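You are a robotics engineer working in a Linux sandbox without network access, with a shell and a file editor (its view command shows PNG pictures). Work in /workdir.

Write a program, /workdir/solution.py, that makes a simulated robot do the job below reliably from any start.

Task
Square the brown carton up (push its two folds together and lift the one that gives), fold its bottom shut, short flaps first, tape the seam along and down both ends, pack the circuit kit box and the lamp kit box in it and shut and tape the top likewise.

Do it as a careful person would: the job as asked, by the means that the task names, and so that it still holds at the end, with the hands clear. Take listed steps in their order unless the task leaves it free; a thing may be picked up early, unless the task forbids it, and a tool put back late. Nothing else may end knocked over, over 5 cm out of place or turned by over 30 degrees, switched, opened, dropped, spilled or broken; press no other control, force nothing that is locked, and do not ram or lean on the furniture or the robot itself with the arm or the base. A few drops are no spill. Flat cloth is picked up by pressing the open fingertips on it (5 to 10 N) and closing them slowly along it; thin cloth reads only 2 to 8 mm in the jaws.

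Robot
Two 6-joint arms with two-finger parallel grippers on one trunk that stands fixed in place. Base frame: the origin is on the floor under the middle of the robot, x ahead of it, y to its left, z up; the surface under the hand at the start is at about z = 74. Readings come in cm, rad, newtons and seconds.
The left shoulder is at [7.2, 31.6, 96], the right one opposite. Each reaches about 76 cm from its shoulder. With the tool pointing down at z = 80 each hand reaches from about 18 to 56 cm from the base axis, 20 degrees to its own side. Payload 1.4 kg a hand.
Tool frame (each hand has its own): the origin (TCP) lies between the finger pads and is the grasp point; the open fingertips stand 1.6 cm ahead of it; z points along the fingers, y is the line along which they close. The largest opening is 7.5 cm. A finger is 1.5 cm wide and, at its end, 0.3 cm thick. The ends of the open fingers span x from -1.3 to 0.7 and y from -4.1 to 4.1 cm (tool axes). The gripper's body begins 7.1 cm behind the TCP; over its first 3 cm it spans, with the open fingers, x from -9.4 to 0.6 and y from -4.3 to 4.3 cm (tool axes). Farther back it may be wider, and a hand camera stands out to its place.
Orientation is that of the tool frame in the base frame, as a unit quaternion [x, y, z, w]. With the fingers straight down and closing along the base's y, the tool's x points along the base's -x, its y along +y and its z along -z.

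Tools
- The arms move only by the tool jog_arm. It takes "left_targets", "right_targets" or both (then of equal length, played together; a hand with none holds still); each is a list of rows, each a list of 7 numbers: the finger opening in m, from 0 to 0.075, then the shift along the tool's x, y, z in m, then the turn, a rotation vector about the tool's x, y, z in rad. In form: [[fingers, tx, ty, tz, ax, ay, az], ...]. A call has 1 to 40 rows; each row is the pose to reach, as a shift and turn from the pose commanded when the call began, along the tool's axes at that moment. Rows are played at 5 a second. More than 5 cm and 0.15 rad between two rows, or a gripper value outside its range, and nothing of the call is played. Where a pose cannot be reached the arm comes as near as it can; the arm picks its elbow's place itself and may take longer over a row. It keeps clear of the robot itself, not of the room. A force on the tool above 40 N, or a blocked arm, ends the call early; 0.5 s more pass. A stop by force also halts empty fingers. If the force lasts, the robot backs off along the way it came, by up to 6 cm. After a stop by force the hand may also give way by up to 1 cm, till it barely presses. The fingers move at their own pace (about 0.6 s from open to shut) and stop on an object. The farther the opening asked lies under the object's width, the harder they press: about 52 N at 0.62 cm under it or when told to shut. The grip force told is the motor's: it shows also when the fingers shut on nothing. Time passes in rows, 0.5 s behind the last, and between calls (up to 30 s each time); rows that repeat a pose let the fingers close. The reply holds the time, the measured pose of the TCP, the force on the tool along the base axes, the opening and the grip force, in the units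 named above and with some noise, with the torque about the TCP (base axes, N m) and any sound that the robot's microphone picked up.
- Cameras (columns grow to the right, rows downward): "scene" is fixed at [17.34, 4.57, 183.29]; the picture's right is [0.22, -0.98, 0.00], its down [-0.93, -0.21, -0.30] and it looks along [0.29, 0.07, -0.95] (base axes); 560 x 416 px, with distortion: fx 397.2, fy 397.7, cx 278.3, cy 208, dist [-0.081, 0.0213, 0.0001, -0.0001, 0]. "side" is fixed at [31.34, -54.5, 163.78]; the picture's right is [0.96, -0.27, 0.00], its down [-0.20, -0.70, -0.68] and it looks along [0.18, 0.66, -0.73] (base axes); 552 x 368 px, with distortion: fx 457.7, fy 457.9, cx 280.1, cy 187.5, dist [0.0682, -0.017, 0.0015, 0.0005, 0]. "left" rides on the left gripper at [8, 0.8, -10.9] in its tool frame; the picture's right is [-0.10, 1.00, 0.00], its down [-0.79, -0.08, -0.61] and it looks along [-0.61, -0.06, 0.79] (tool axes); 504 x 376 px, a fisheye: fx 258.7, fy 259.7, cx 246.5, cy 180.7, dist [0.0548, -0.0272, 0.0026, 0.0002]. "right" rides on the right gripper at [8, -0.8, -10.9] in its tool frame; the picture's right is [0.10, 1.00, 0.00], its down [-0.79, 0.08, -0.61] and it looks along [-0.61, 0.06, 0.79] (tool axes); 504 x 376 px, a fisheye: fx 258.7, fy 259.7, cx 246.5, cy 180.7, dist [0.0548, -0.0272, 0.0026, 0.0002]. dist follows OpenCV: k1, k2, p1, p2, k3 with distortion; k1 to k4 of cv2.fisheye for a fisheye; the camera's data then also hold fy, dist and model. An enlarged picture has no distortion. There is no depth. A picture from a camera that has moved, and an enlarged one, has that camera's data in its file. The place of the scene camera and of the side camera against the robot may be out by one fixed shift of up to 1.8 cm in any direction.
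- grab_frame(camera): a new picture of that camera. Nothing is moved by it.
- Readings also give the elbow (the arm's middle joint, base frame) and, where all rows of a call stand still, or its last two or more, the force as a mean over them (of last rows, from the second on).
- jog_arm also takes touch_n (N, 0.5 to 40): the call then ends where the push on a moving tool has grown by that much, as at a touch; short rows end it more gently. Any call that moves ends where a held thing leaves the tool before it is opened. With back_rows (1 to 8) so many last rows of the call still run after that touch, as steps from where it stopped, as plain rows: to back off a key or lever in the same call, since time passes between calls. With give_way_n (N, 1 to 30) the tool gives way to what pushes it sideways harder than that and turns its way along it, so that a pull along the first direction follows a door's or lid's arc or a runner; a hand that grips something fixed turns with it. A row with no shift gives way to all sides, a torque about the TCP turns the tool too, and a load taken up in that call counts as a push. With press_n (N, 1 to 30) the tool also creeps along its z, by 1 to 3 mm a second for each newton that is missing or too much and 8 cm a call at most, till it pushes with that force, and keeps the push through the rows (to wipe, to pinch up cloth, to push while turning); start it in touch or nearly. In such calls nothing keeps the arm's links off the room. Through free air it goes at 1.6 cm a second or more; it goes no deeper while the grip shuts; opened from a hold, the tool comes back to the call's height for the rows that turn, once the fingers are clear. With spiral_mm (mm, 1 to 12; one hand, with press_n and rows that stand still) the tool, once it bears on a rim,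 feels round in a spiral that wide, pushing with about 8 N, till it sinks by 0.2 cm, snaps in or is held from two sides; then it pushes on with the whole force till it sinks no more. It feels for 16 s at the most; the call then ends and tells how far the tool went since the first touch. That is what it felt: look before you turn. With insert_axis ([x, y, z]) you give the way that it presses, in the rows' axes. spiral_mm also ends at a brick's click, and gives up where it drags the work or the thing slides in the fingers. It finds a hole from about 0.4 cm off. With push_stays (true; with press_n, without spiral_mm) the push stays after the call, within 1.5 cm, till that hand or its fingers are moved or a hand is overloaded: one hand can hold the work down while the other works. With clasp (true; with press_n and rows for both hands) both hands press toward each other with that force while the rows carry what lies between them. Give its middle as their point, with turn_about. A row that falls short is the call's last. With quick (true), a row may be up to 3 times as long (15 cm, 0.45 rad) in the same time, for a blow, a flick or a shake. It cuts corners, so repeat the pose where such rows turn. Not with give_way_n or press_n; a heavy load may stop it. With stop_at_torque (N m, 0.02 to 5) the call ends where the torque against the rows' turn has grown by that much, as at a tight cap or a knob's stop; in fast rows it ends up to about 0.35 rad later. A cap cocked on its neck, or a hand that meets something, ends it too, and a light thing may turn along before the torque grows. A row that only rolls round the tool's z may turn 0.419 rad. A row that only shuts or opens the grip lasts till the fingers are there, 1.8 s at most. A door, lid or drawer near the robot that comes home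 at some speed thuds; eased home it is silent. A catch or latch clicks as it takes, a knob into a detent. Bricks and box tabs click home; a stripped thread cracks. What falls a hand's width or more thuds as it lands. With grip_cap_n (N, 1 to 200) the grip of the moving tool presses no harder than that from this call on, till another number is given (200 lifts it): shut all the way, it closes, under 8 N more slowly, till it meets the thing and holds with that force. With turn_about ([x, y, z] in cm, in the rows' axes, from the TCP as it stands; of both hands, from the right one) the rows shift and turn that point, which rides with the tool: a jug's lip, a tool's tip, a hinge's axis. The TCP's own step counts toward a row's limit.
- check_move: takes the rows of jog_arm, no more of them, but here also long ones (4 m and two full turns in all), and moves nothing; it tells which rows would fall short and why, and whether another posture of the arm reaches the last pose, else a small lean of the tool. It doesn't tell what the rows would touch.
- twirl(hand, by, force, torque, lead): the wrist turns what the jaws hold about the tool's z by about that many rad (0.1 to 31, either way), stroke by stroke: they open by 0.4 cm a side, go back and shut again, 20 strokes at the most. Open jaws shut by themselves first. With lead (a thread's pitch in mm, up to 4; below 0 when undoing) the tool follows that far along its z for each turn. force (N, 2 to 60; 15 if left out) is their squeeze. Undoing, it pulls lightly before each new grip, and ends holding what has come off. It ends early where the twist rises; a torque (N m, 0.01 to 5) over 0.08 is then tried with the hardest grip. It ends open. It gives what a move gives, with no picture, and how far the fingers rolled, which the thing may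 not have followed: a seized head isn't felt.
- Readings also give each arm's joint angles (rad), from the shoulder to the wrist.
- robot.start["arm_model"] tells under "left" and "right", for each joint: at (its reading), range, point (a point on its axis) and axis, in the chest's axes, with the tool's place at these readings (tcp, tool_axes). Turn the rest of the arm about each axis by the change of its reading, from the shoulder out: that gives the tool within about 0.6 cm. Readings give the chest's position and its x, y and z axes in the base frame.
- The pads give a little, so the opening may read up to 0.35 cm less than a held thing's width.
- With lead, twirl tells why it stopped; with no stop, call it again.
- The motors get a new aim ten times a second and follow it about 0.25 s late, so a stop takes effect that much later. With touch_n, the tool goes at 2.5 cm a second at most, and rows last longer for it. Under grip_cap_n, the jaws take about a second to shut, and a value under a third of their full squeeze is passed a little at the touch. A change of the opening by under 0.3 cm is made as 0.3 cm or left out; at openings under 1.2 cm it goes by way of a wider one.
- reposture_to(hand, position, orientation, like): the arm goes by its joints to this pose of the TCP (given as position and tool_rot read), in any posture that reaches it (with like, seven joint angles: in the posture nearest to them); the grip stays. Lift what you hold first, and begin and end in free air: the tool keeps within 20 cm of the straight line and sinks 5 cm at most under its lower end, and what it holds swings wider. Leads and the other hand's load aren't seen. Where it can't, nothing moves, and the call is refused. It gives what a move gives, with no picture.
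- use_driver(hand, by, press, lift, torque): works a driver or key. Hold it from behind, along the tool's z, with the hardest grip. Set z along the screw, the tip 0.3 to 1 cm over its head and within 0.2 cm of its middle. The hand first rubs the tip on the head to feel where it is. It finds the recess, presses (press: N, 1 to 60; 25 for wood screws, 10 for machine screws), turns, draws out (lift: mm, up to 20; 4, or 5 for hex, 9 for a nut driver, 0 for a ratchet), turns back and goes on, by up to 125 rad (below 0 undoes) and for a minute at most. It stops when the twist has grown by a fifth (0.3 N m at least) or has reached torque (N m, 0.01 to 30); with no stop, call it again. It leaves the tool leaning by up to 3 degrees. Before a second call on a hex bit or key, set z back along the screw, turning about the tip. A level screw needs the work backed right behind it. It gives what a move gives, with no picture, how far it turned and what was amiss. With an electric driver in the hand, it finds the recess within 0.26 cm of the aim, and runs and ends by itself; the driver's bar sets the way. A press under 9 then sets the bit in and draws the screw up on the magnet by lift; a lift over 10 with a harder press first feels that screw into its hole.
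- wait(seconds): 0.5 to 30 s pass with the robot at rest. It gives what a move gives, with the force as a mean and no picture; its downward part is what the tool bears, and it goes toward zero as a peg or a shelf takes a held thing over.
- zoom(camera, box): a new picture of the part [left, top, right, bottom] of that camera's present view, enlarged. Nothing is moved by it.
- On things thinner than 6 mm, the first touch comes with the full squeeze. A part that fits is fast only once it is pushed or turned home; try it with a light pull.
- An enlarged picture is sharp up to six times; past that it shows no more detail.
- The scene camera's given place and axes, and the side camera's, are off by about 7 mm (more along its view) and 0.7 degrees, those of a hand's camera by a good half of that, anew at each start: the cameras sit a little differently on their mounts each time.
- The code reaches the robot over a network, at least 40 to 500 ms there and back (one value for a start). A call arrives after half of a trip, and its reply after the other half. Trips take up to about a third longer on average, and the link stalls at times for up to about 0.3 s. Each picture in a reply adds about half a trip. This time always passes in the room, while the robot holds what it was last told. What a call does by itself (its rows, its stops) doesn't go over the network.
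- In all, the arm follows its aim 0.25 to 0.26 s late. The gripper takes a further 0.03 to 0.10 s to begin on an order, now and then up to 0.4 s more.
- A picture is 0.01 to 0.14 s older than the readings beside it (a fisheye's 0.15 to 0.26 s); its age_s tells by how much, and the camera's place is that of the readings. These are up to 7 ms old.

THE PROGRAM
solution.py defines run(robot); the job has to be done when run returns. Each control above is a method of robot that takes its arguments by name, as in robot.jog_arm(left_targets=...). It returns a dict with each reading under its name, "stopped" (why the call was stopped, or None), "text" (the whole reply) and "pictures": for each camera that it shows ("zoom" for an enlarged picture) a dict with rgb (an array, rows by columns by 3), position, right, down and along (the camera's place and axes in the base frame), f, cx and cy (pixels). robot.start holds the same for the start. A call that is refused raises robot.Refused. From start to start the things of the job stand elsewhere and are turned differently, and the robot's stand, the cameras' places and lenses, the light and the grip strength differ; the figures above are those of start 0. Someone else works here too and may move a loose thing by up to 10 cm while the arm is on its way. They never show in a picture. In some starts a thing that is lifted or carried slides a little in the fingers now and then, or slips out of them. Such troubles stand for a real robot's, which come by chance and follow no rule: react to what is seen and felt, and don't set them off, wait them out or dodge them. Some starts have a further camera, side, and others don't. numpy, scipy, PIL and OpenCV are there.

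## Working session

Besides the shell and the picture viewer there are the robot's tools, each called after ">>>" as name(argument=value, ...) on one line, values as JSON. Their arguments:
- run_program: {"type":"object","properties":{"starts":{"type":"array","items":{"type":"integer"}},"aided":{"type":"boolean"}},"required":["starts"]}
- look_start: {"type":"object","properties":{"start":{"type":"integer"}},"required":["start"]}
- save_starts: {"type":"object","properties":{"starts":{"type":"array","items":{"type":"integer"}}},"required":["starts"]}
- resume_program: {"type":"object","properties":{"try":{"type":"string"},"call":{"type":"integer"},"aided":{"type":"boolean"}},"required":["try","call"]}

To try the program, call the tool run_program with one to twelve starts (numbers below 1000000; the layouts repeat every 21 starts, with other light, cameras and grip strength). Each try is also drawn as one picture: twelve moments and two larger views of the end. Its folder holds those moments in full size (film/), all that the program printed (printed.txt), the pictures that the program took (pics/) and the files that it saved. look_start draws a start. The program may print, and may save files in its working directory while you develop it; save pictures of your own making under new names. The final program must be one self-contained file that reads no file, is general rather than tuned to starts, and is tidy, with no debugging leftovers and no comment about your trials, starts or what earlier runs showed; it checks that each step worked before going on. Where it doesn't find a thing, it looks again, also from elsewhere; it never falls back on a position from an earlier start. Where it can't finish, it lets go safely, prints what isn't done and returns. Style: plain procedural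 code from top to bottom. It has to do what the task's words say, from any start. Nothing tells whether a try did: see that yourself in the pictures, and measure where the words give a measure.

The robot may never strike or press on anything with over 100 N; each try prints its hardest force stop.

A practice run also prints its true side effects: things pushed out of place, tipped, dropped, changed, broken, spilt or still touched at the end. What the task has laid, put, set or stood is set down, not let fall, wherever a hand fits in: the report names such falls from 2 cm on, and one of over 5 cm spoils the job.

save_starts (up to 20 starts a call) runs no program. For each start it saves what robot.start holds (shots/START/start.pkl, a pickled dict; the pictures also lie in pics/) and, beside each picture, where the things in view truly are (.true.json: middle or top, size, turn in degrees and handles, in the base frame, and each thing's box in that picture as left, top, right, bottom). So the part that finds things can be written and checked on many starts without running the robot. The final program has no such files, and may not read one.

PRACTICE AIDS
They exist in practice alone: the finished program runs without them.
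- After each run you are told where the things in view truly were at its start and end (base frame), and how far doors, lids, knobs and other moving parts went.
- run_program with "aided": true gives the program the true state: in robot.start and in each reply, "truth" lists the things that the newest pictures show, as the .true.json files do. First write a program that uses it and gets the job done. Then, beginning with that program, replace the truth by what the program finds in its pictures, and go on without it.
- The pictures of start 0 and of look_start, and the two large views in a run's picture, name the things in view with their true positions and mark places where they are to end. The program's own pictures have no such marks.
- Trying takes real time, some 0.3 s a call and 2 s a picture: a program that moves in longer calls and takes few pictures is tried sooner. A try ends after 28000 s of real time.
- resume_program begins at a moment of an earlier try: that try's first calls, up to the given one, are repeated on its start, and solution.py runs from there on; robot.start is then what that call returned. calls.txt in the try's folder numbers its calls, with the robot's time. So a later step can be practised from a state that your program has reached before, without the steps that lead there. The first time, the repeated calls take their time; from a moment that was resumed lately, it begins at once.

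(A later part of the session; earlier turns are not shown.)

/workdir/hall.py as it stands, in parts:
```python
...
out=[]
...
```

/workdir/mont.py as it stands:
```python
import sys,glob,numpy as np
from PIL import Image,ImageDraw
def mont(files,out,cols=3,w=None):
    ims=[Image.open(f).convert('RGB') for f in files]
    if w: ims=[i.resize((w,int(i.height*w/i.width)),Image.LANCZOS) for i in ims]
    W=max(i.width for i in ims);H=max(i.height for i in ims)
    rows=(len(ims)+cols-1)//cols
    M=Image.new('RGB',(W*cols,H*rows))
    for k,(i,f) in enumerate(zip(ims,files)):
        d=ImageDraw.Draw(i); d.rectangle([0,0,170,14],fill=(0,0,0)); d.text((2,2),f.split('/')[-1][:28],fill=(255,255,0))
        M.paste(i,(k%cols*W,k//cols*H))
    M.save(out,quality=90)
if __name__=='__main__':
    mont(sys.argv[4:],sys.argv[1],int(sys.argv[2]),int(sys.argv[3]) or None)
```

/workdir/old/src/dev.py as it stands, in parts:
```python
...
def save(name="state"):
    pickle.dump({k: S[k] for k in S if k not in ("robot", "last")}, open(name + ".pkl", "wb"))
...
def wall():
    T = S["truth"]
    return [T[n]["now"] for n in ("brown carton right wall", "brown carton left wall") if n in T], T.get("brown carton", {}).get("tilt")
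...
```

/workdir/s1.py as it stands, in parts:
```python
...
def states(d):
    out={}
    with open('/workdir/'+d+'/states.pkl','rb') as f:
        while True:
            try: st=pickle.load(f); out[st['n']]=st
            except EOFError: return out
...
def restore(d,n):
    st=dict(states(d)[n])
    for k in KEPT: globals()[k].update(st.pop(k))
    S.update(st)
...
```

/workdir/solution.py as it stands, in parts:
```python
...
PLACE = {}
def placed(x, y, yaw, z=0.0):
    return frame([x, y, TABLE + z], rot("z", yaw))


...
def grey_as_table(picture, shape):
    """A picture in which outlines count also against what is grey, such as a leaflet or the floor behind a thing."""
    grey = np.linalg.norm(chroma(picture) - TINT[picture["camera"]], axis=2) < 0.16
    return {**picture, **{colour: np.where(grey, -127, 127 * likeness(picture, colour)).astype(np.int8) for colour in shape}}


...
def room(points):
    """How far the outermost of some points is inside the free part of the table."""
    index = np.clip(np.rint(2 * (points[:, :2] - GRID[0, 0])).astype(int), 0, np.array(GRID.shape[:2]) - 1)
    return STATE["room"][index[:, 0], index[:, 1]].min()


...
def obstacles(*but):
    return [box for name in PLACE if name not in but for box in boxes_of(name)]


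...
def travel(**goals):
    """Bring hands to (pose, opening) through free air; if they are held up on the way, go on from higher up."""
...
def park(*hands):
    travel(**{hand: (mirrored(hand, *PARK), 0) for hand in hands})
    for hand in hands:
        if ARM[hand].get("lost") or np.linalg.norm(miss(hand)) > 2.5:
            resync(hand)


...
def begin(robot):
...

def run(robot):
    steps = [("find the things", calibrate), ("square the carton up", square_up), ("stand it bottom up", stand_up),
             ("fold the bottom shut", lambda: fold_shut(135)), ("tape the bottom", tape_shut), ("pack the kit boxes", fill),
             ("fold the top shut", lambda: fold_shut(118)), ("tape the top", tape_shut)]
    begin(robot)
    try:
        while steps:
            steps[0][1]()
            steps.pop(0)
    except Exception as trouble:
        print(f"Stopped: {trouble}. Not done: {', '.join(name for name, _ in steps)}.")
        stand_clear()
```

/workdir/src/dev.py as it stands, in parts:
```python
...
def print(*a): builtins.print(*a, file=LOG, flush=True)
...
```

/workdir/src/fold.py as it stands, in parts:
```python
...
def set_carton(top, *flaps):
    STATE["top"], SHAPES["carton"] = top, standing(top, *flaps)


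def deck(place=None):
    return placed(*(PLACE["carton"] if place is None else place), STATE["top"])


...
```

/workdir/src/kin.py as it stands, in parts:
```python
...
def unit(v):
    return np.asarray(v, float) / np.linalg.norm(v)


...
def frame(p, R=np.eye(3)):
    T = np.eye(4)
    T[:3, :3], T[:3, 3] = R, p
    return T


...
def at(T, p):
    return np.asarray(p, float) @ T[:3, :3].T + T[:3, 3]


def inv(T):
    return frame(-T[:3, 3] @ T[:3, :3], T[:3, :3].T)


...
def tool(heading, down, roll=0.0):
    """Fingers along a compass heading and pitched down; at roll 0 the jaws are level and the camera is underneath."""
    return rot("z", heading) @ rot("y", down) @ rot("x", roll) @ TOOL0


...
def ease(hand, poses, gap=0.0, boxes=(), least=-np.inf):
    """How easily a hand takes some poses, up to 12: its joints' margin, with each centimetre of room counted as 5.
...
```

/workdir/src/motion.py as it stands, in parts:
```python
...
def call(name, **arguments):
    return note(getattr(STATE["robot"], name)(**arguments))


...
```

View /workdir/v/b.jpg

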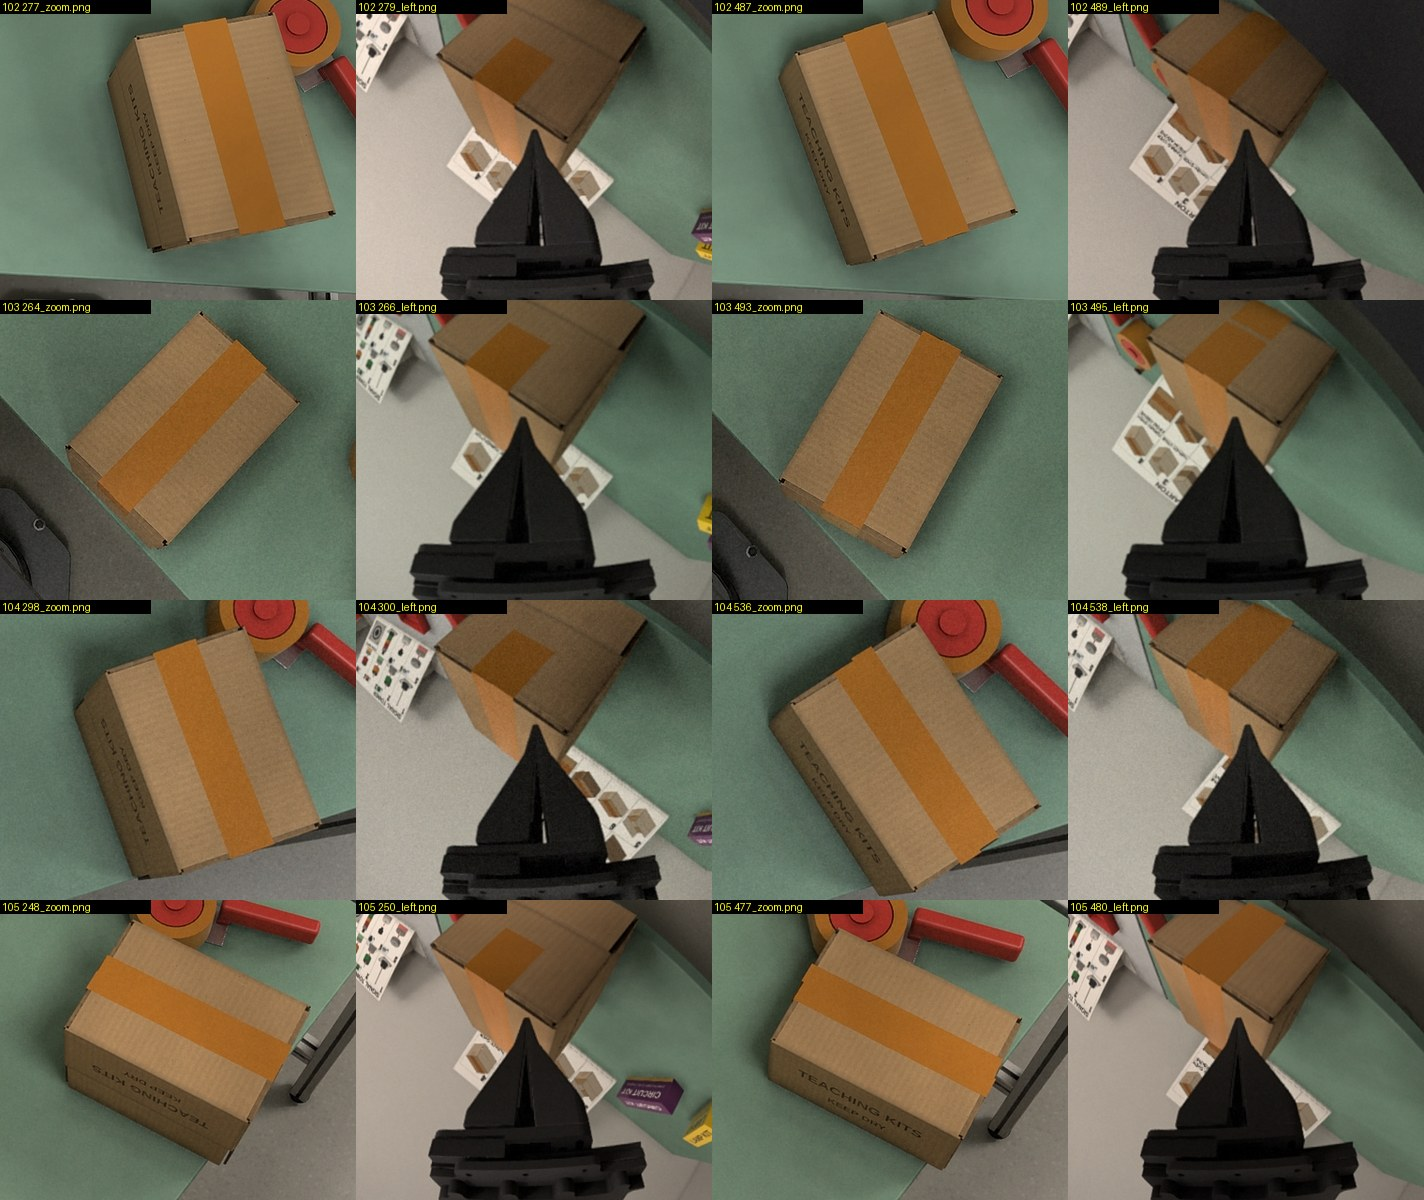

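View /workdir/v/c.jpg

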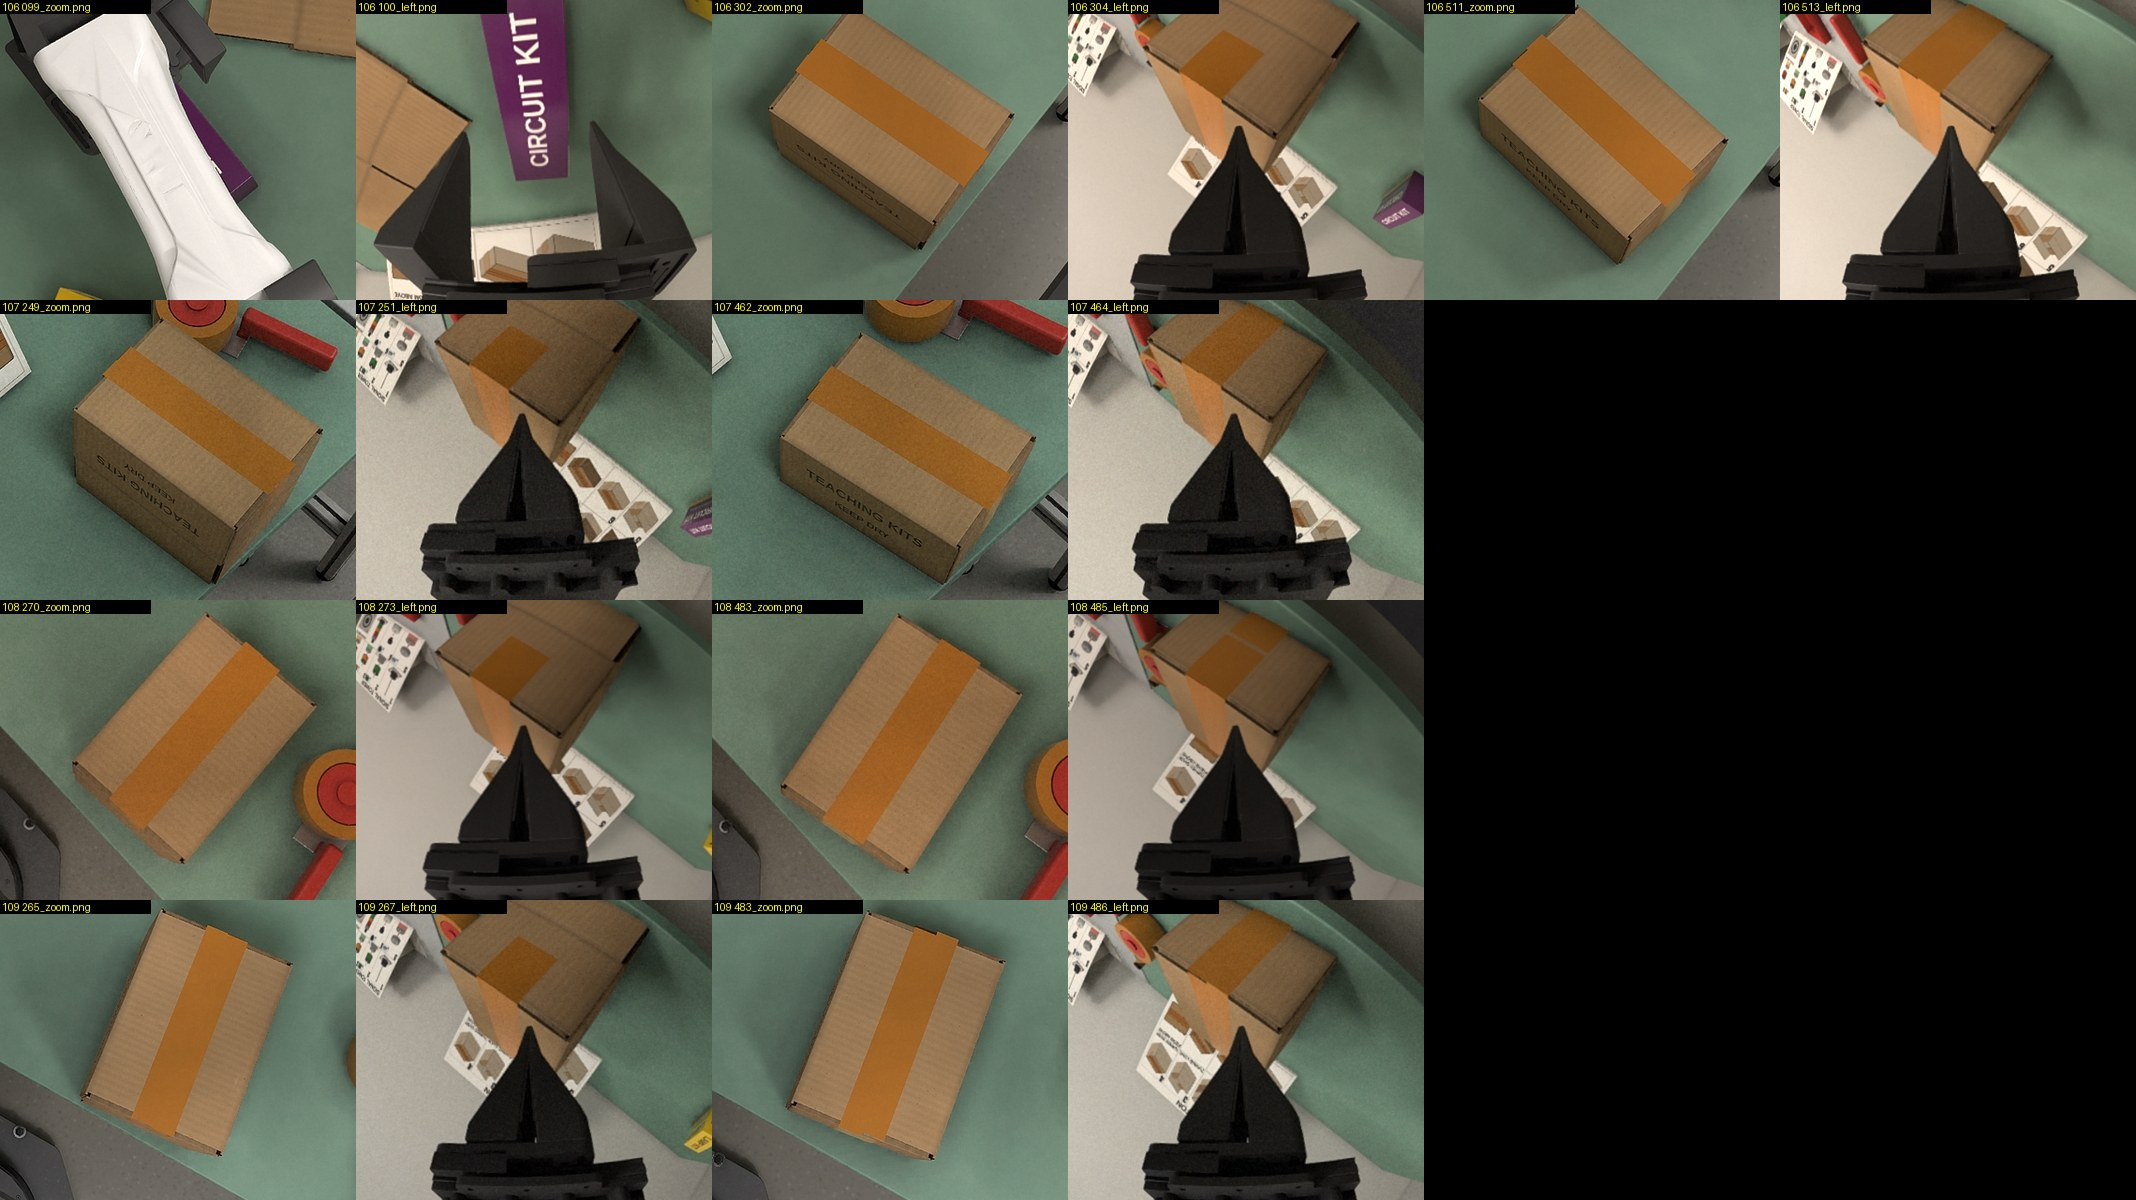

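```bash
cd /workdir; P=runs/114_start98/pics; F=$(ls $P/*.png | awk -F'[/_]' '{n=$5+0; if(n>=585 && n<=660) print}'); echo $F | xargs -n1 basename | tr '\n' ' '; python3 mont.py v/a.jpg 7 270 $F; sed -n '/^def take_gun/,/^def hold_shut/p' src/tape.py
```

```text
601_right.png 615_zoom.png 616_zoom.png 618_left.png 620_left.png 622_zoom.png 623_zoom.png 625_zoom.png 626_right.png 630_right.png 638_zoom.png 639_zoom.png 641_left.png 643_left.png 645_zoom.png 646_zoom.png 648_zoom.png 649_right.png 653_right.png 656_right.png def take_gun():
    """Take the gun up and bring it beside the carton's far end; if it shifts in the fingers on the way, take it anew."""
    for _ in range(6):
        find(GUN)
        pitch, worst = gun_pitch()
        print("gun pitch", pitch, "margin", round(worst, 1)) #D
        expect(worst > -8, "the tape gun lies out of reach")
        STATE["grasp"] = gun_grasp(pitch)
        if take("right", GUN, GUN_PLANE @ STATE["grasp"], 5, 2.2, 200):
            STATE.setdefault("home", PLACE[GUN])
            x, y, z = fit_handle(HANDLE, [2, 0, 1])[:3]
            STATE.update(handle=HANDLE + [x, y, 0], grasp=frame(-z * UP) @ STATE["grasp"])
            ARM["right"]["load"] = (GUN_WEIGHT, at(inv(STATE["grasp"]), [-11.5, 4.5, 0]))
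            move(right=raised("right", ARM["right"]["aim"], 12), step=1.5, hold=1, fresh=True)
            move(right=swing("right", ARM["right"]["aim"], aside("right", rolling(deck(), -14.5, 3, 30)[0], -18)), hold=1)
            if not follow_gun():
                return
            put_back("right", STATE["home"])
    raise Stuck("the tape gun could not be taken up")


def roll_to(*way, learn=("right",)):
    return move(right=rolling(deck(), *way), step=0.5, turn=0.05, hold=1, learn=learn)


def track():
    """Follow the carton, which may slide a little under the hands, and the gun, which may slide in the fingers."""
    place = locate([look_at("carton")], SHAPES["carton"], PLACE["carton"])
    print("  track", None if place is None else f1(place - PLACE["carton"])) #D
    if place is not None:
        PLACE["carton"] = place
    if (ARM["right"].get("held") or {}).get("name") == GUN:
        follow_gun()


def reach_past(*way):
    """Draw the roller on, against the pull of the tape, until it has come as far along the seam as it should."""
    for _ in range(4):
        roll_to(*way)
        track()
        if roller(deck())[0] > way[0] - 0.5:
            break


def stick(s, h, lean, up):
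    """Press the roller on a wall, harder and harder, until the tape is heard to take; gives the push that did it."""
    heard = len(STATE["heard"])
    for push in -np.sign(s) * np.array([4, 7, 9, 11, 13]):
        roll_to(s, h, lean, push, up)
        glook(f"press {push}") #D
        if "rip" in STATE["heard"][heard:]:
            break
    return np.sign(push) * np.clip(abs(push) + 2, 10, 13)


def land():
    """Take the roller over the far edge and set it on the flaps, so far in that it cannot catch on that edge."""
    for s in (-9.7, -9.1, -8.5):
        reach_past(s, 2.6, 27)
        glook("over") #D
        roll_to(s + 0.3, 1.2, 28, 0, -10, learn=())
        glook("land") #D
        if roller(deck())[0] > -10.3:
            roll_to(-8, 1.2, 28, 0, -10)
            glook("press", "side") #D
            if roller(deck())[0] > -9.9:
                return
        roll_to(-12, 3, 27, learn=())
    raise Stuck("the roller did not come over the edge")


def tape():
    """Lay one strip up the far wall, along the seam and down the near wall, and cut it; tell whether the tape was heard
    to run on the far wall, which no camera sees."""
    W = deck()
    R = W[:3, :3]
    move(right=swing("right", ARM["right"]["aim"], rolling(W, -14.5, 3, 30)[0], 3) + [rolling(W, -14.5, -2, 22)], hold=1)
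    follow_gun()
    move(left=(ARM["left"]["aim"], None, -33 * UP), right=rolling(W, -13.6, -4, 17), step=0.5, hold=1, learn=["right"])
    settle("right", rounds=2, within=0.3)
    glook("ready"); show("", "l") #D
    heard = len(STATE["heard"])
    push = stick(-12.4, -4, 17, 0)
    for h, lean in ((-2.8, 18), (-1.6, 20), (-0.4, 23)):
        roll_to(-12.4, h, lean, push, 2, learn=())
        glook("up") #D
    track()
    roll_to(-12.4, 3, 25, learn=())
    glook("high") #D
    on_far_wall = STATE["heard"][heard:].count("rip") >= 2
    land()
    move(left=[shifted("left", R @ [0.5, -2, 3.5]), shifted("left", R @ [-1, -13, 8])], fresh=True)
    move(left=swing("left", ARM["left"]["aim"], frame(R @ [3, -16, 8]) @ on_tape(deck(), 0)[0], 3))
    for s, lean in ((-3, 36), (2, 42), (7, 45)):
        track()
        roll_to(s, 1.2, lean, 0, -10)
        glook("top") #D
    track()
    move(left=[on_tape(deck(), 4), on_tape(deck(), 1)], hold=1)
    move(left=on_tape(deck(), 0, 24), step=0.6, hold=1, learn=["left"])
    track()
    glook("held"); show("", "l") #D
    roll_to(10.3, 1.2, 47, 0, -8)
    glook("edge") #D
    for end in (12.4, 13.4, 14.4):
        reach_past(end + 0.8, 1.2, 49)
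        glook("corner") #D
        roll_to(end + 0.6, -1, 50)
        if roller(deck())[2] < 0.3:
            break
        print("!! on the corner") #D
    roll_to(end + 0.5, -2.5, 50)
    glook("corner") #D
    push = stick(end, -2.5, 50.5, -1)
    for h, lean in ((-3.8, 50), (-5, 49)):
        roll_to(end, h, lean, push, -2)
        glook("down") #D
    heard = len(STATE["heard"])
    for lean in (45, 40, 35, 30):
        roll_to(end, -5, lean, -8)
        glook("tilt") #D
        if "snap" in STATE["heard"][heard:]:
            break
    follow_gun()
    W = deck()
    above = rolling(W, 12, 5, 46)[0]
    move(right=[rolling(W, end + 1.6, -4, 42), rolling(W, end + 1.1, 2, 46), above], step=1, fresh=True)
    move(right=swing("right", above, aside("right", above, -25), 3))
    move(left=[shifted("left", 4 * UP), shifted("left", R @ [0, -14, 8])], fresh=True)
    return on_far_wall or DRY


def tape_seen(picture, line):
    """For each point of a line in the seam's plane, whether it is more orange there than the card to either side."""
    if DRY: return [1] #D

    def colours(offsets):
        points = at(deck(), [[(s, y, h) for y in offsets] for s, h in line])
        return cv2.remap(chroma(picture), project(picture, points).astype(np.float32), None, cv2.INTER_LINEAR)

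    card = np.median(colours(np.r_[-6:-4.4:0.25, 4.5:6.1:0.25]), axis=1)
    more = np.array([np.mean(colours(side * np.linspace(0.4, 1, 7)), axis=1) - card for side in (-1, 1)])
    print("  tape r", f1(more[..., 0].min(0), 2), "b", f1((-more[..., 1]).min(0), 2)) #D
    return ((more[..., 0] > 0.045) | (more[..., 1] < -0.18)).all(0)


def well_taped():
    """Look at the seam, and with the left hand at the near wall; tell whether the tape runs all along and down them."""
    park(*HANDS)
    see_flaps(90, (90, 90), (46, 46))
    if np.mean(tape_seen(look_at("carton"), [(s, 0) for s in np.linspace(-10, 10, 11)])) < 0.8:
        return False
    set_carton(STATE["top"], 90, 90, 90)
    for view in (frame([16, -7, 3], tool(140, 40, -60)), frame([18, -4, 5], tool(150, 48, -50))):
        travel(left=(raised("left", deck() @ view, 1), 0))
        seen = np.mean(tape_seen(look("left"), [(11.2, h) for h in (-1, -1.6, -2.2, -2.8, -3.4)])) > 0.7
        if seen:
            break
    park("left")
    return seen
```

View /workdir/v/a.jpg

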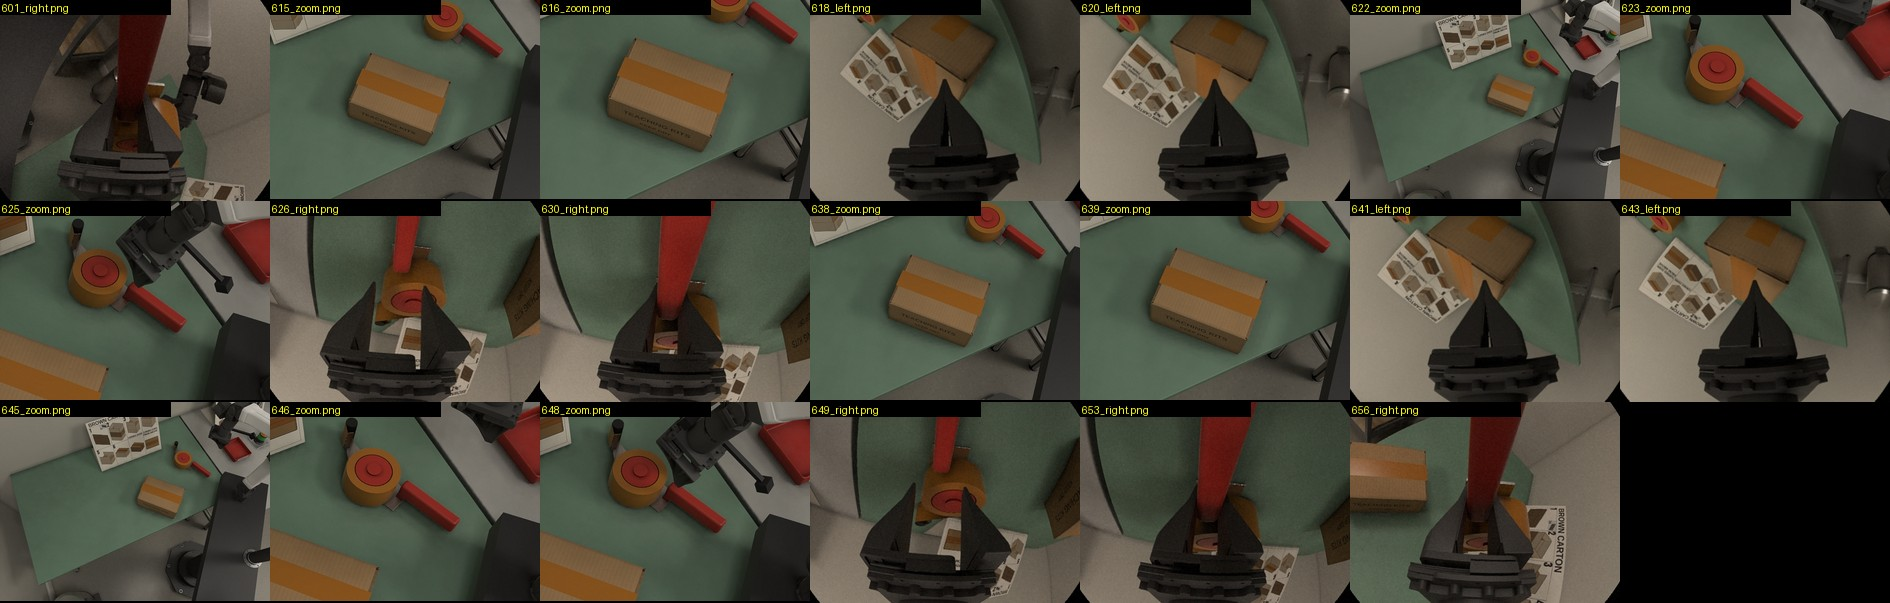

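```bash
cd /workdir && cmp solution.py old/final_114.py && echo same; grep -n "^def ease" -A14 src/kin.py src/motion.py | head -30; grep -n "^def set_carton" -A6 src/fold.py; grep -n "^def deck" -A4 src/fold.py; python3 - <<'E'
s=open('old/final_114.py').read()
s=s[:s.index('def run(robot):')]
s+='''
def behind(hand):
    W, best = deck(), []
    spot = at(W, [-11.2, 0, -3])
    for s, y, h, heading, down, roll in itertools.product((-14, -18, -22), (6, 10, 14, 18), (2, 6, 10), range(-100, 1, 20), (15, 35, 55, 75), (-110, -80, 80, 110)):
        k = 1 if hand == "left" else -1
        T = frame(at(W, [s, -k * y, h]), tool(k * heading, down, k * roll))
        cam = at(T, [8, 0, -10.9]); along = T[:3, :3] @ [-0.61, 0, 0.79]
        d = unit(spot - cam); own = inv(T)[:3, :3] @ d
        if d @ along > 0.72 and (own[0] < -0.7 or abs(own[1]) > 0.45):
            best.append((d @ W[:3, 0], T))
    for good, T in sorted(best, key=lambda b: -b[0]):
        if ease(hand, [T], 0, obstacles()) > 4:
            return good, T
    return -1, None


def run(robot):
    r = robot.grab_frame(camera="scene")
    robot.start.update(pictures=r["pictures"])
    begin(robot)
    t = {x["name"]: x for x in r["truth"]}
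    a, b = t["brown carton left wall"], t["brown carton back wall"]
    yaw = PLACES_YAW(a, b, t)
    print(yaw)
'''
s=s[:s.index('    t = {x["name"]')]+'''    c = {x["name"]: x for x in r["truth"]}["brown carton"]
    PLACE["carton"] = np.array([*at(placed(*c["centre"][:2], c["yaw"]), [0, -7.7, 0])[:2], c["yaw"] - 180])
    set_carton(10.7, 90, 90, 90)
    good, T = behind("left")
    print(PLACE["carton"], round(good, 2), T[:3, 3])
    travel(left=(T, 0))
    import PIL.Image
    PIL.Image.fromarray(call("grab_frame", camera="left")["pictures"]["left"]["rgb"]).save("behind.png")
'''
open('peek.py','w').write(s)
g={}
exec(s,g)
import numpy as np,time
for c in ([43.5,-4.1,8],[47.5,-12.9,-4],[37.6,2.5,20]):
    g['PLACE']['carton']=np.array([*g['at'](g['placed'](*c),[0,-7.7,0])[:2],c[2]-180]); g['set_carton'](10.7,90,90,90)
    t=time.time(); good,T=g['behind']('left'); print(g['PLACE']['carton'],good,None if T is None else (T[:3,3],T[:3,2]),time.time()-t)
E
for s in 99 100 101 102 103 104 105 106 107 108 109; do tail -1 runs/114_start$s/calls.txt; done | tr '\n' ';'
```

```text
same
src/kin.py:208:def ease(hand, poses, gap=0.0, boxes=(), least=-np.inf):
src/kin.py-209-    """How easily a hand takes some poses, up to 12: its joints' margin, with each centimetre of room counted as 5.
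src/kin.py-210-    The count is given up once it falls under the least that matters."""
src/kin.py-211-    worst = 12.0
src/kin.py-212-    for T in poses:
src/kin.py-213-        worst = min(worst, margin(hand, T)) if worst > least else worst
src/kin.py-214-    for T in poses:
src/kin.py-215-        worst = min(worst, 5 * clear(hand, T, gap, boxes)) if worst > least else worst
src/kin.py-216-    return worst
src/kin.py-217-
src/kin.py-218-
src/kin.py-219-def choose(options, score):
src/kin.py-220-    """The best of some (cost, option) pairs, by score(option, least) less the cost, and its score."""
src/kin.py-221-    best = (-np.inf, None, -np.inf)
src/kin.py-222-    for cost, option in sorted(options, key=lambda pair: pair[0]):
19:def set_carton(top, *flaps):
20-    STATE["top"], SHAPES["carton"] = top, standing(top, *flaps)
21-
22-
23-def deck(place=None):
24-    return placed(*(PLACE["carton"] if place is None else place), STATE["top"])
25-
23:def deck(place=None):
24-    return placed(*(PLACE["carton"] if place is None else place), STATE["top"])
25-
26-
27-def see_flaps(short, *guesses):
[  44.57163288  -11.72506413 -172.        ] 0.706227997787875 (array([65.52249178, -2.7216475 , 86.7       ]), array([ 0.16773126, -0.95125124, -0.25881905])) 0.20386648178100586
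[  46.96287515  -20.58124319 -184.        ] 0.3704857583456504 (array([69.88587489, -8.14998891, 86.7       ]), array([ 0.48296291, -0.8365163 , -0.25881905])) 0.31476855278015137
[  40.2335551    -4.73563318 -160.        ] 0.6552474099157749 (array([58.8546719,  8.4269657, 86.7      ]), array([ 0.48296291, -0.8365163 , -0.25881905])) 0.21644878387451172
442 1033.8 s jog_arm;508 1068.6 s jog_arm;431 940.9 s jog_arm;440 901.3 s jog_arm;449 906.0 s jog_arm;489 990.0 s jog_arm;432 906.5 s jog_arm;463 930.4 s jog_arm;415 911.6 s jog_arm;438 891.5 s jog_arm;436 1051.2 s jog_arm;
```

```bash
cd /workdir && python3 - <<'E'
# where a hand hovered to take something (zoom, then a hand picture, between two moves), in order
import glob,json,numpy as np
for s in range(98,110):
    d=f'runs/114_start{s}'
    L=[l.split() for l in open(d+'/calls.txt')]; L=[l for l in L if l[0].isdigit()]
    fs=[f for f in sorted(glob.glob(d+'/pics/*.png'),key=lambda f:int(f.split('/')[-1].split('_')[0])) if not f.split('/')[-1].startswith('000')]
    idx=[i for i,l in enumerate(L) if l[3] in('zoom','grab_frame')]
    P=dict(zip(idx[::-1],fs[::-1])); out=[]
    for i in range(40,len(L)-2):
        if [l[3] for l in L[i-1:i+3]]==['jog_arm','zoom','grab_frame','jog_arm'] and i in P:
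            z=json.load(open(P[i][:-4]+'.json')); h=json.load(open(P[i+1][:-4]+'.json'))
            if h['position'][2]<104 and h['along'][2]<-0.0 and z['f']>1000 and abs(h['position'][2]-90)<14:
                out.append((int(L[i][0]),P[i+1].split('_')[-1][0],np.round(h['position']).astype(int).tolist(),int(z['f'])))
    print(s,sum(l[3]=='reposture_to' for l in L),' '.join(f"{n}{c}{p[0]},{p[1]},{p[2]}" for n,c,p,f in out))
E
```

```text
98 4 173r22,-44,91 317r43,-5,92 390r51,-32,93 465r22,-44,92 562r21,-44,91 584r21,-45,91
99 0 45l44,28,93 90l43,37,96 168r39,-34,89 276l40,50,95 301l42,43,93 366r39,-34,89
100 0 154r18,-48,91 172r19,-49,91 301r57,-20,96 354r49,-33,92 428r18,-48,89
101 0 45l42,20,95 139r39,-46,89 248l41,37,94 274l52,39,89 289l51,34,92 354r40,-45,89
102 0 45l31,41,95 165r40,-30,89 275l33,38,94 299l39,55,92 365r41,-31,89
103 1 45l44,20,95 149r43,-44,89 265l44,47,94 283l45,47,94 307l39,38,92 372r43,-45,87
104 1 80l49,29,93 188r42,-38,89 308l39,47,95 334l48,35,93 349l48,35,92 414r44,-42,89
105 0 137r40,-35,92 249l48,35,92 275l52,29,90 290l48,26,92 356r39,-35,88
106 0 82l42,15,95 189r42,-52,89 298l46,21,94 322l33,26,92 386r44,-51,93
107 0 139r38,-37,89 249l41,31,95 273l40,40,95 339r38,-37,88
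108 0 50l34,39,95 64l40,29,96 271l39,54,94 295l43,44,94 360r34,-34,89
109 0 45l45,16,95 151r35,-45,91 263l34,37,94 287l49,30,92 357r35,-45,90
```

```bash
cd /workdir && cp peek.py solution.py
```

```text
(no output)
```

>>> resume_program(try="114_start109", call=436, aided=true)

```text
start 109: the program ran to its end; ended at 1059 s after 3 calls; force stops 0; side effects: none; picture: runs/115_start109/film.png
truly, at the start (base frame, cm): circuit kit box middle [52.8, 20.5, 77.2], turned -151.0 degrees; brown carton inside top [46.8, 0.9, 81.8], turned -116.0 degrees; lamp kit box middle [56.5, 34.2, 77.2], turned 31.0 degrees; red tape gun middle [49.3, -39.7, 76.9], turned 13.0 degrees; brown carton right wall middle [42.6, -17.7, 74.4], turned to 2.0 degrees (shut 90.0, open 0.0); brown carton right bottom flap middle [35.0, -13.9, 74.4], turned to -0.0 degrees (shut 90.0, open 0.0); brown carton right top flap middle [50.2, -21.5, 74.4], turned to -0.0 degrees (shut 90.0, open 0.0); brown carton back wall middle [44.2, -14.5, 75.1], turned to 178.0 degrees (shut 90.0, open 0.0); brown carton back bottom flap middle [36.2, -10.6, 75.1], turned to 0.0 degrees (shut 90.0, open 0.0); brown carton back top flap middle [52.1, -18.5, 75.1], turned to 0.0 degrees (shut 90.0, open 0.0)
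truly, at the end (base frame, cm): brown carton middle [43.0, -3.7, 79.2], turned 6.0 degrees; circuit kit box middle [43.5, -16.5, 78.0], turned 6.0 degrees; brown carton inside top [43.8, -11.3, 74.8], turned 6.0 degrees; lamp kit box middle [43.0, -9.1, 78.0], turned -172.0 degrees; brown carton right wall middle [55.2, -10.1, 79.2], turned to 88.2 degrees (shut 90.0, open 0.0); brown carton right top flap middle [51.4, -10.6, 83.9], turned to 90.0 degrees (shut 90.0, open 0.0); carton leaflet middle [84.1, -13.4, 87.3], turned -81.0 degrees; brown carton front top flap middle [43.4, -7.5, 84.3], turned to 90.3 degrees (shut 90.0, open 0.0); brown carton back top flap middle [44.7, -15.1, 84.3], turned to 90.0 degrees (shut 90.0, open 0.0); brown carton front bottom flap middle [43.4, -7.5, 74.2], turned to 90.0 degrees (shut 90.0, open 0.0); brown carton back wall middle [45.1, -18.9, 79.2], turned to 91.8 degrees (shut 90.0, open 0.0); brown carton back bottom flap middle [44.7, -15.1, 74.2], turned to 90.0 degrees (shut 90.0, open 0.0); brown carton left top flap middle [36.7, -12.0, 83.9], turned to 90.0 degrees (shut 90.0, open 0.0); brown carton left bottom flap middle [36.7, -12.0, 74.5], turned to 89.7 degrees (shut 90.0, open 0.0); brown carton left wall middle [32.9, -12.5, 79.2], turned to 88.2 degrees (shut 90.0, open 0.0); red tape gun middle [49.6, -39.6, 76.9], turned 13.0 degrees
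truly, parts that move: brown carton right wall turns from 90 (shut) to 0 (open) degrees: 2 at the start, 2 to 135.1 on the way, 88.2 at the end; brown carton right bottom flap turns from 90 (shut) to 0 (open) degrees: -0 at the start, -0 to 120.8 on the way, 89.7 at the end; brown carton right top flap turns from 90 (shut) to 0 (open) degrees: -0 at the start, -1.5 to 106 on the way, 90 at the end; brown carton back wall turns from 90 (shut) to 0 (open) degrees: 178 at the start, 45 to 178 on the way, 91.8 at the end; brown carton back bottom flap turns from 90 (shut) to 0 (open) degrees: 0 at the start, -0.9 to 90.3 on the way, 90 at the end; brown carton back top flap turns from 90 (shut) to 0 (open) degrees: 0 at the start, -0.1 to 90.3 on the way, 90 at the end; brown carton front bottom flap turns from 90 (shut) to 0 (open) degrees: 0 at the start, -1.1 to 90.3 on the way, 90 at the end; brown carton left bottom flap turns from 90 (shut) to 0 (open) degrees: 0 at the start, 0 to 122.3 on the way, 89.7 at the end
[  43.80486917  -11.35781859 -174.        ] 0.69 [65.05718009 -3.09106103 86.7       ]
```

```bash
cd /workdir && cp old/final_114.py solution.py; ls -d runs/115*; ls runs/115*/
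```

```text
runs/115_start109
behind.png
calls.txt
film
film.png
pics
printed.txt
solution.py
```

View /workdir/runs/115_start109/behind.png

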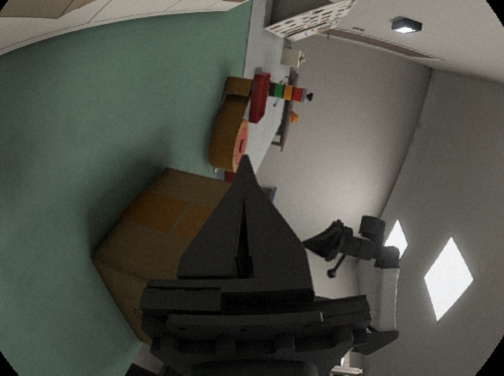

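```bash
cd /workdir
cat > peekdev.py <<'E'
def behind():
    W, best = deck(), []
    spot = at(W, [-11.2, 0, -3])
    for s, y, h, heading, down, roll in itertools.product((-10, -14, -18), (10, 14, 18, 22), (2, 6, 10), range(-120, 1, 20), (15, 35, 55, 75), (-110, -80, 80, 110)):
        T = frame(at(W, [s, -y, h]), tool(heading, down, roll))
        cam = at(T, [8, 0, -10.9]); d = unit(spot - cam); own = T[:3, :3].T @ d
        if own @ [-0.61, 0, 0.79] > 0.7 and (own[0] > -0.5 or abs(own[1]) > 0.45 and own[0] > -0.68) and room(np.array([cam, T[:3, 3]])) > 1:
            best.append((d @ W[:3, 0], T))
    for good, T in sorted(best, key=lambda b: -b[0]):
        if ease("left", [T], 0, obstacles()) > 4:
            return good, T
    return -1, None
_run = run
def run(robot):
    _run(robot)
    if S.get("step") == 7:
        good, T = behind(); print(f"==== [{S['n']}] peek {good:.2f}")
        if T is not None and not DRY:
            travel(left=(T, 0))
            cv2.imwrite("behind.png", call("grab_frame", camera="left")["pictures"]["left"]["rgb"][..., ::-1])
            park("left")
E
cat mk.sh; cat > /tmp/p1.py <<'E'
exec(open('/workdir/s1.py').read()); exec(open('/workdir/peekdev.py').read())
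for d in sorted(glob.glob('/workdir/runs/112_start*')):
    d=d[9:]; restore(d,max(states(d))); g,T=behind(); print(d,PLACE['carton'],round(g,2),None if T is None else T[:3,3])
E
python3 /tmp/p1.py; NODRY=1 ./mk.sh peekdev.py; tail -12 solution.py; python3 -m py_compile solution.py
```

```text
#!/bin/bash
python3 - "$@" <<'P'
import sys,pickle,base64,os,numpy as np
a=sys.argv[1:]; res=None
if len(a)>1:
    with open(a[1]+'/states.pkl','rb') as f:
        while True:
            try: st=pickle.load(f)
            except EOFError: break
            if st['n']==int(a[2]): res=base64.b64encode(pickle.dumps(st)).decode()
    assert res
src=''.join(open('src/'+f).read() for f in open('src/ORDER').read().split())+open(a[0]).read()
st=a[1].split('start')[-1] if len(a)>1 else None
side=pickle.load(open(f'shots/{st}/start.pkl','rb'))['pictures'].get('side') if st and os.path.exists(f'shots/{st}') else None
src+=f'\nSIDE0={side and {k:np.array(v).tolist() for k,v in side.items() if k!="rgb"}!r}'
src+=f'\nRESUME={res!r}\n_run=run\ndef run(robot):\n    try: _run(robot)\n    finally: record()\n'
compile(src,'solution.py','exec'); open('solution.py','w').write(src)
P
st=${2##*start}; [ -z "$NODRY" ] && timeout 300 python3 dry.py ${st:-${ST:-2}} 2>&1 | tail -${DN:-25}
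true
runs/112_start86 [  43.87  -12.99 -172.82] 0.48 [60.48 -0.82 94.7 ]
runs/112_start87 [  42.94  -10.42 -168.17] 0.54 [58.51  3.06 90.7 ]
runs/112_start88 [  46.18  -18.52 -182.76] 0.37 [64.83 -5.4  94.7 ]
runs/112_start89 [  41.96  -11.66 -165.28] 0.56 [56.83  2.59 90.7 ]
runs/112_start90 [  44.68  -10.72 -171.78] 0.49 [61.06  1.75 94.7 ]
runs/112_start91 [  44.67  -17.   -178.63] 0.44 [62.43 -6.57 94.7 ]
runs/112_start92 [  41.99   -7.65 -163.4 ] 0.49 [52.55  5.93 86.7 ]
runs/112_start93 [  43.66  -10.38 -168.33] 0.54 [59.26  3.06 90.7 ]
runs/112_start94 [  44.57  -16.67 -176.7 ] 0.46 [61.97 -5.65 94.7 ]
runs/112_start95 [  42.06  -11.38 -169.18] 0.54 [57.86  1.82 90.7 ]
runs/112_start96 [  42.02  -11.3  -167.14] 0.55 [57.34  2.45 90.7 ]
        good, T = behind(); print(f"==== [{S['n']}] peek {good:.2f}")
        if T is not None and not DRY:
            travel(left=(T, 0))
            cv2.imwrite("behind.png", call("grab_frame", camera="left")["pictures"]["left"]["rgb"][..., ::-1])
            park("left")

SIDE0=None
RESUME=None
_run=run
def run(robot):
    try: _run(robot)
    finally: record()
```

```bash
cd /workdir && sed -i 's/_run/_job/g' peekdev.py && ST=5 DN=3 ./mk.sh peekdev.py; tail -22 solution.py | head -12
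```

```text
tape at 43.1,-10.3,-168.0,54.0 margin 9.3
gun pitch 57 margin 7.8
dry ok, calls to 286
        if own @ [-0.61, 0, 0.79] > 0.7 and (own[0] > -0.5 or abs(own[1]) > 0.45 and own[0] > -0.68) and room(np.array([cam, T[:3, 3]])) > 1:
            best.append((d @ W[:3, 0], T))
    for good, T in sorted(best, key=lambda b: -b[0]):
        if ease("left", [T], 0, obstacles()) > 4:
            return good, T
    return -1, None
_job = run
def run(robot):
    _job(robot)
    if S.get("step") == 7:
        good, T = behind(); print(f"==== [{S['n']}] peek {good:.2f}")
        if T is not None and not DRY:
```

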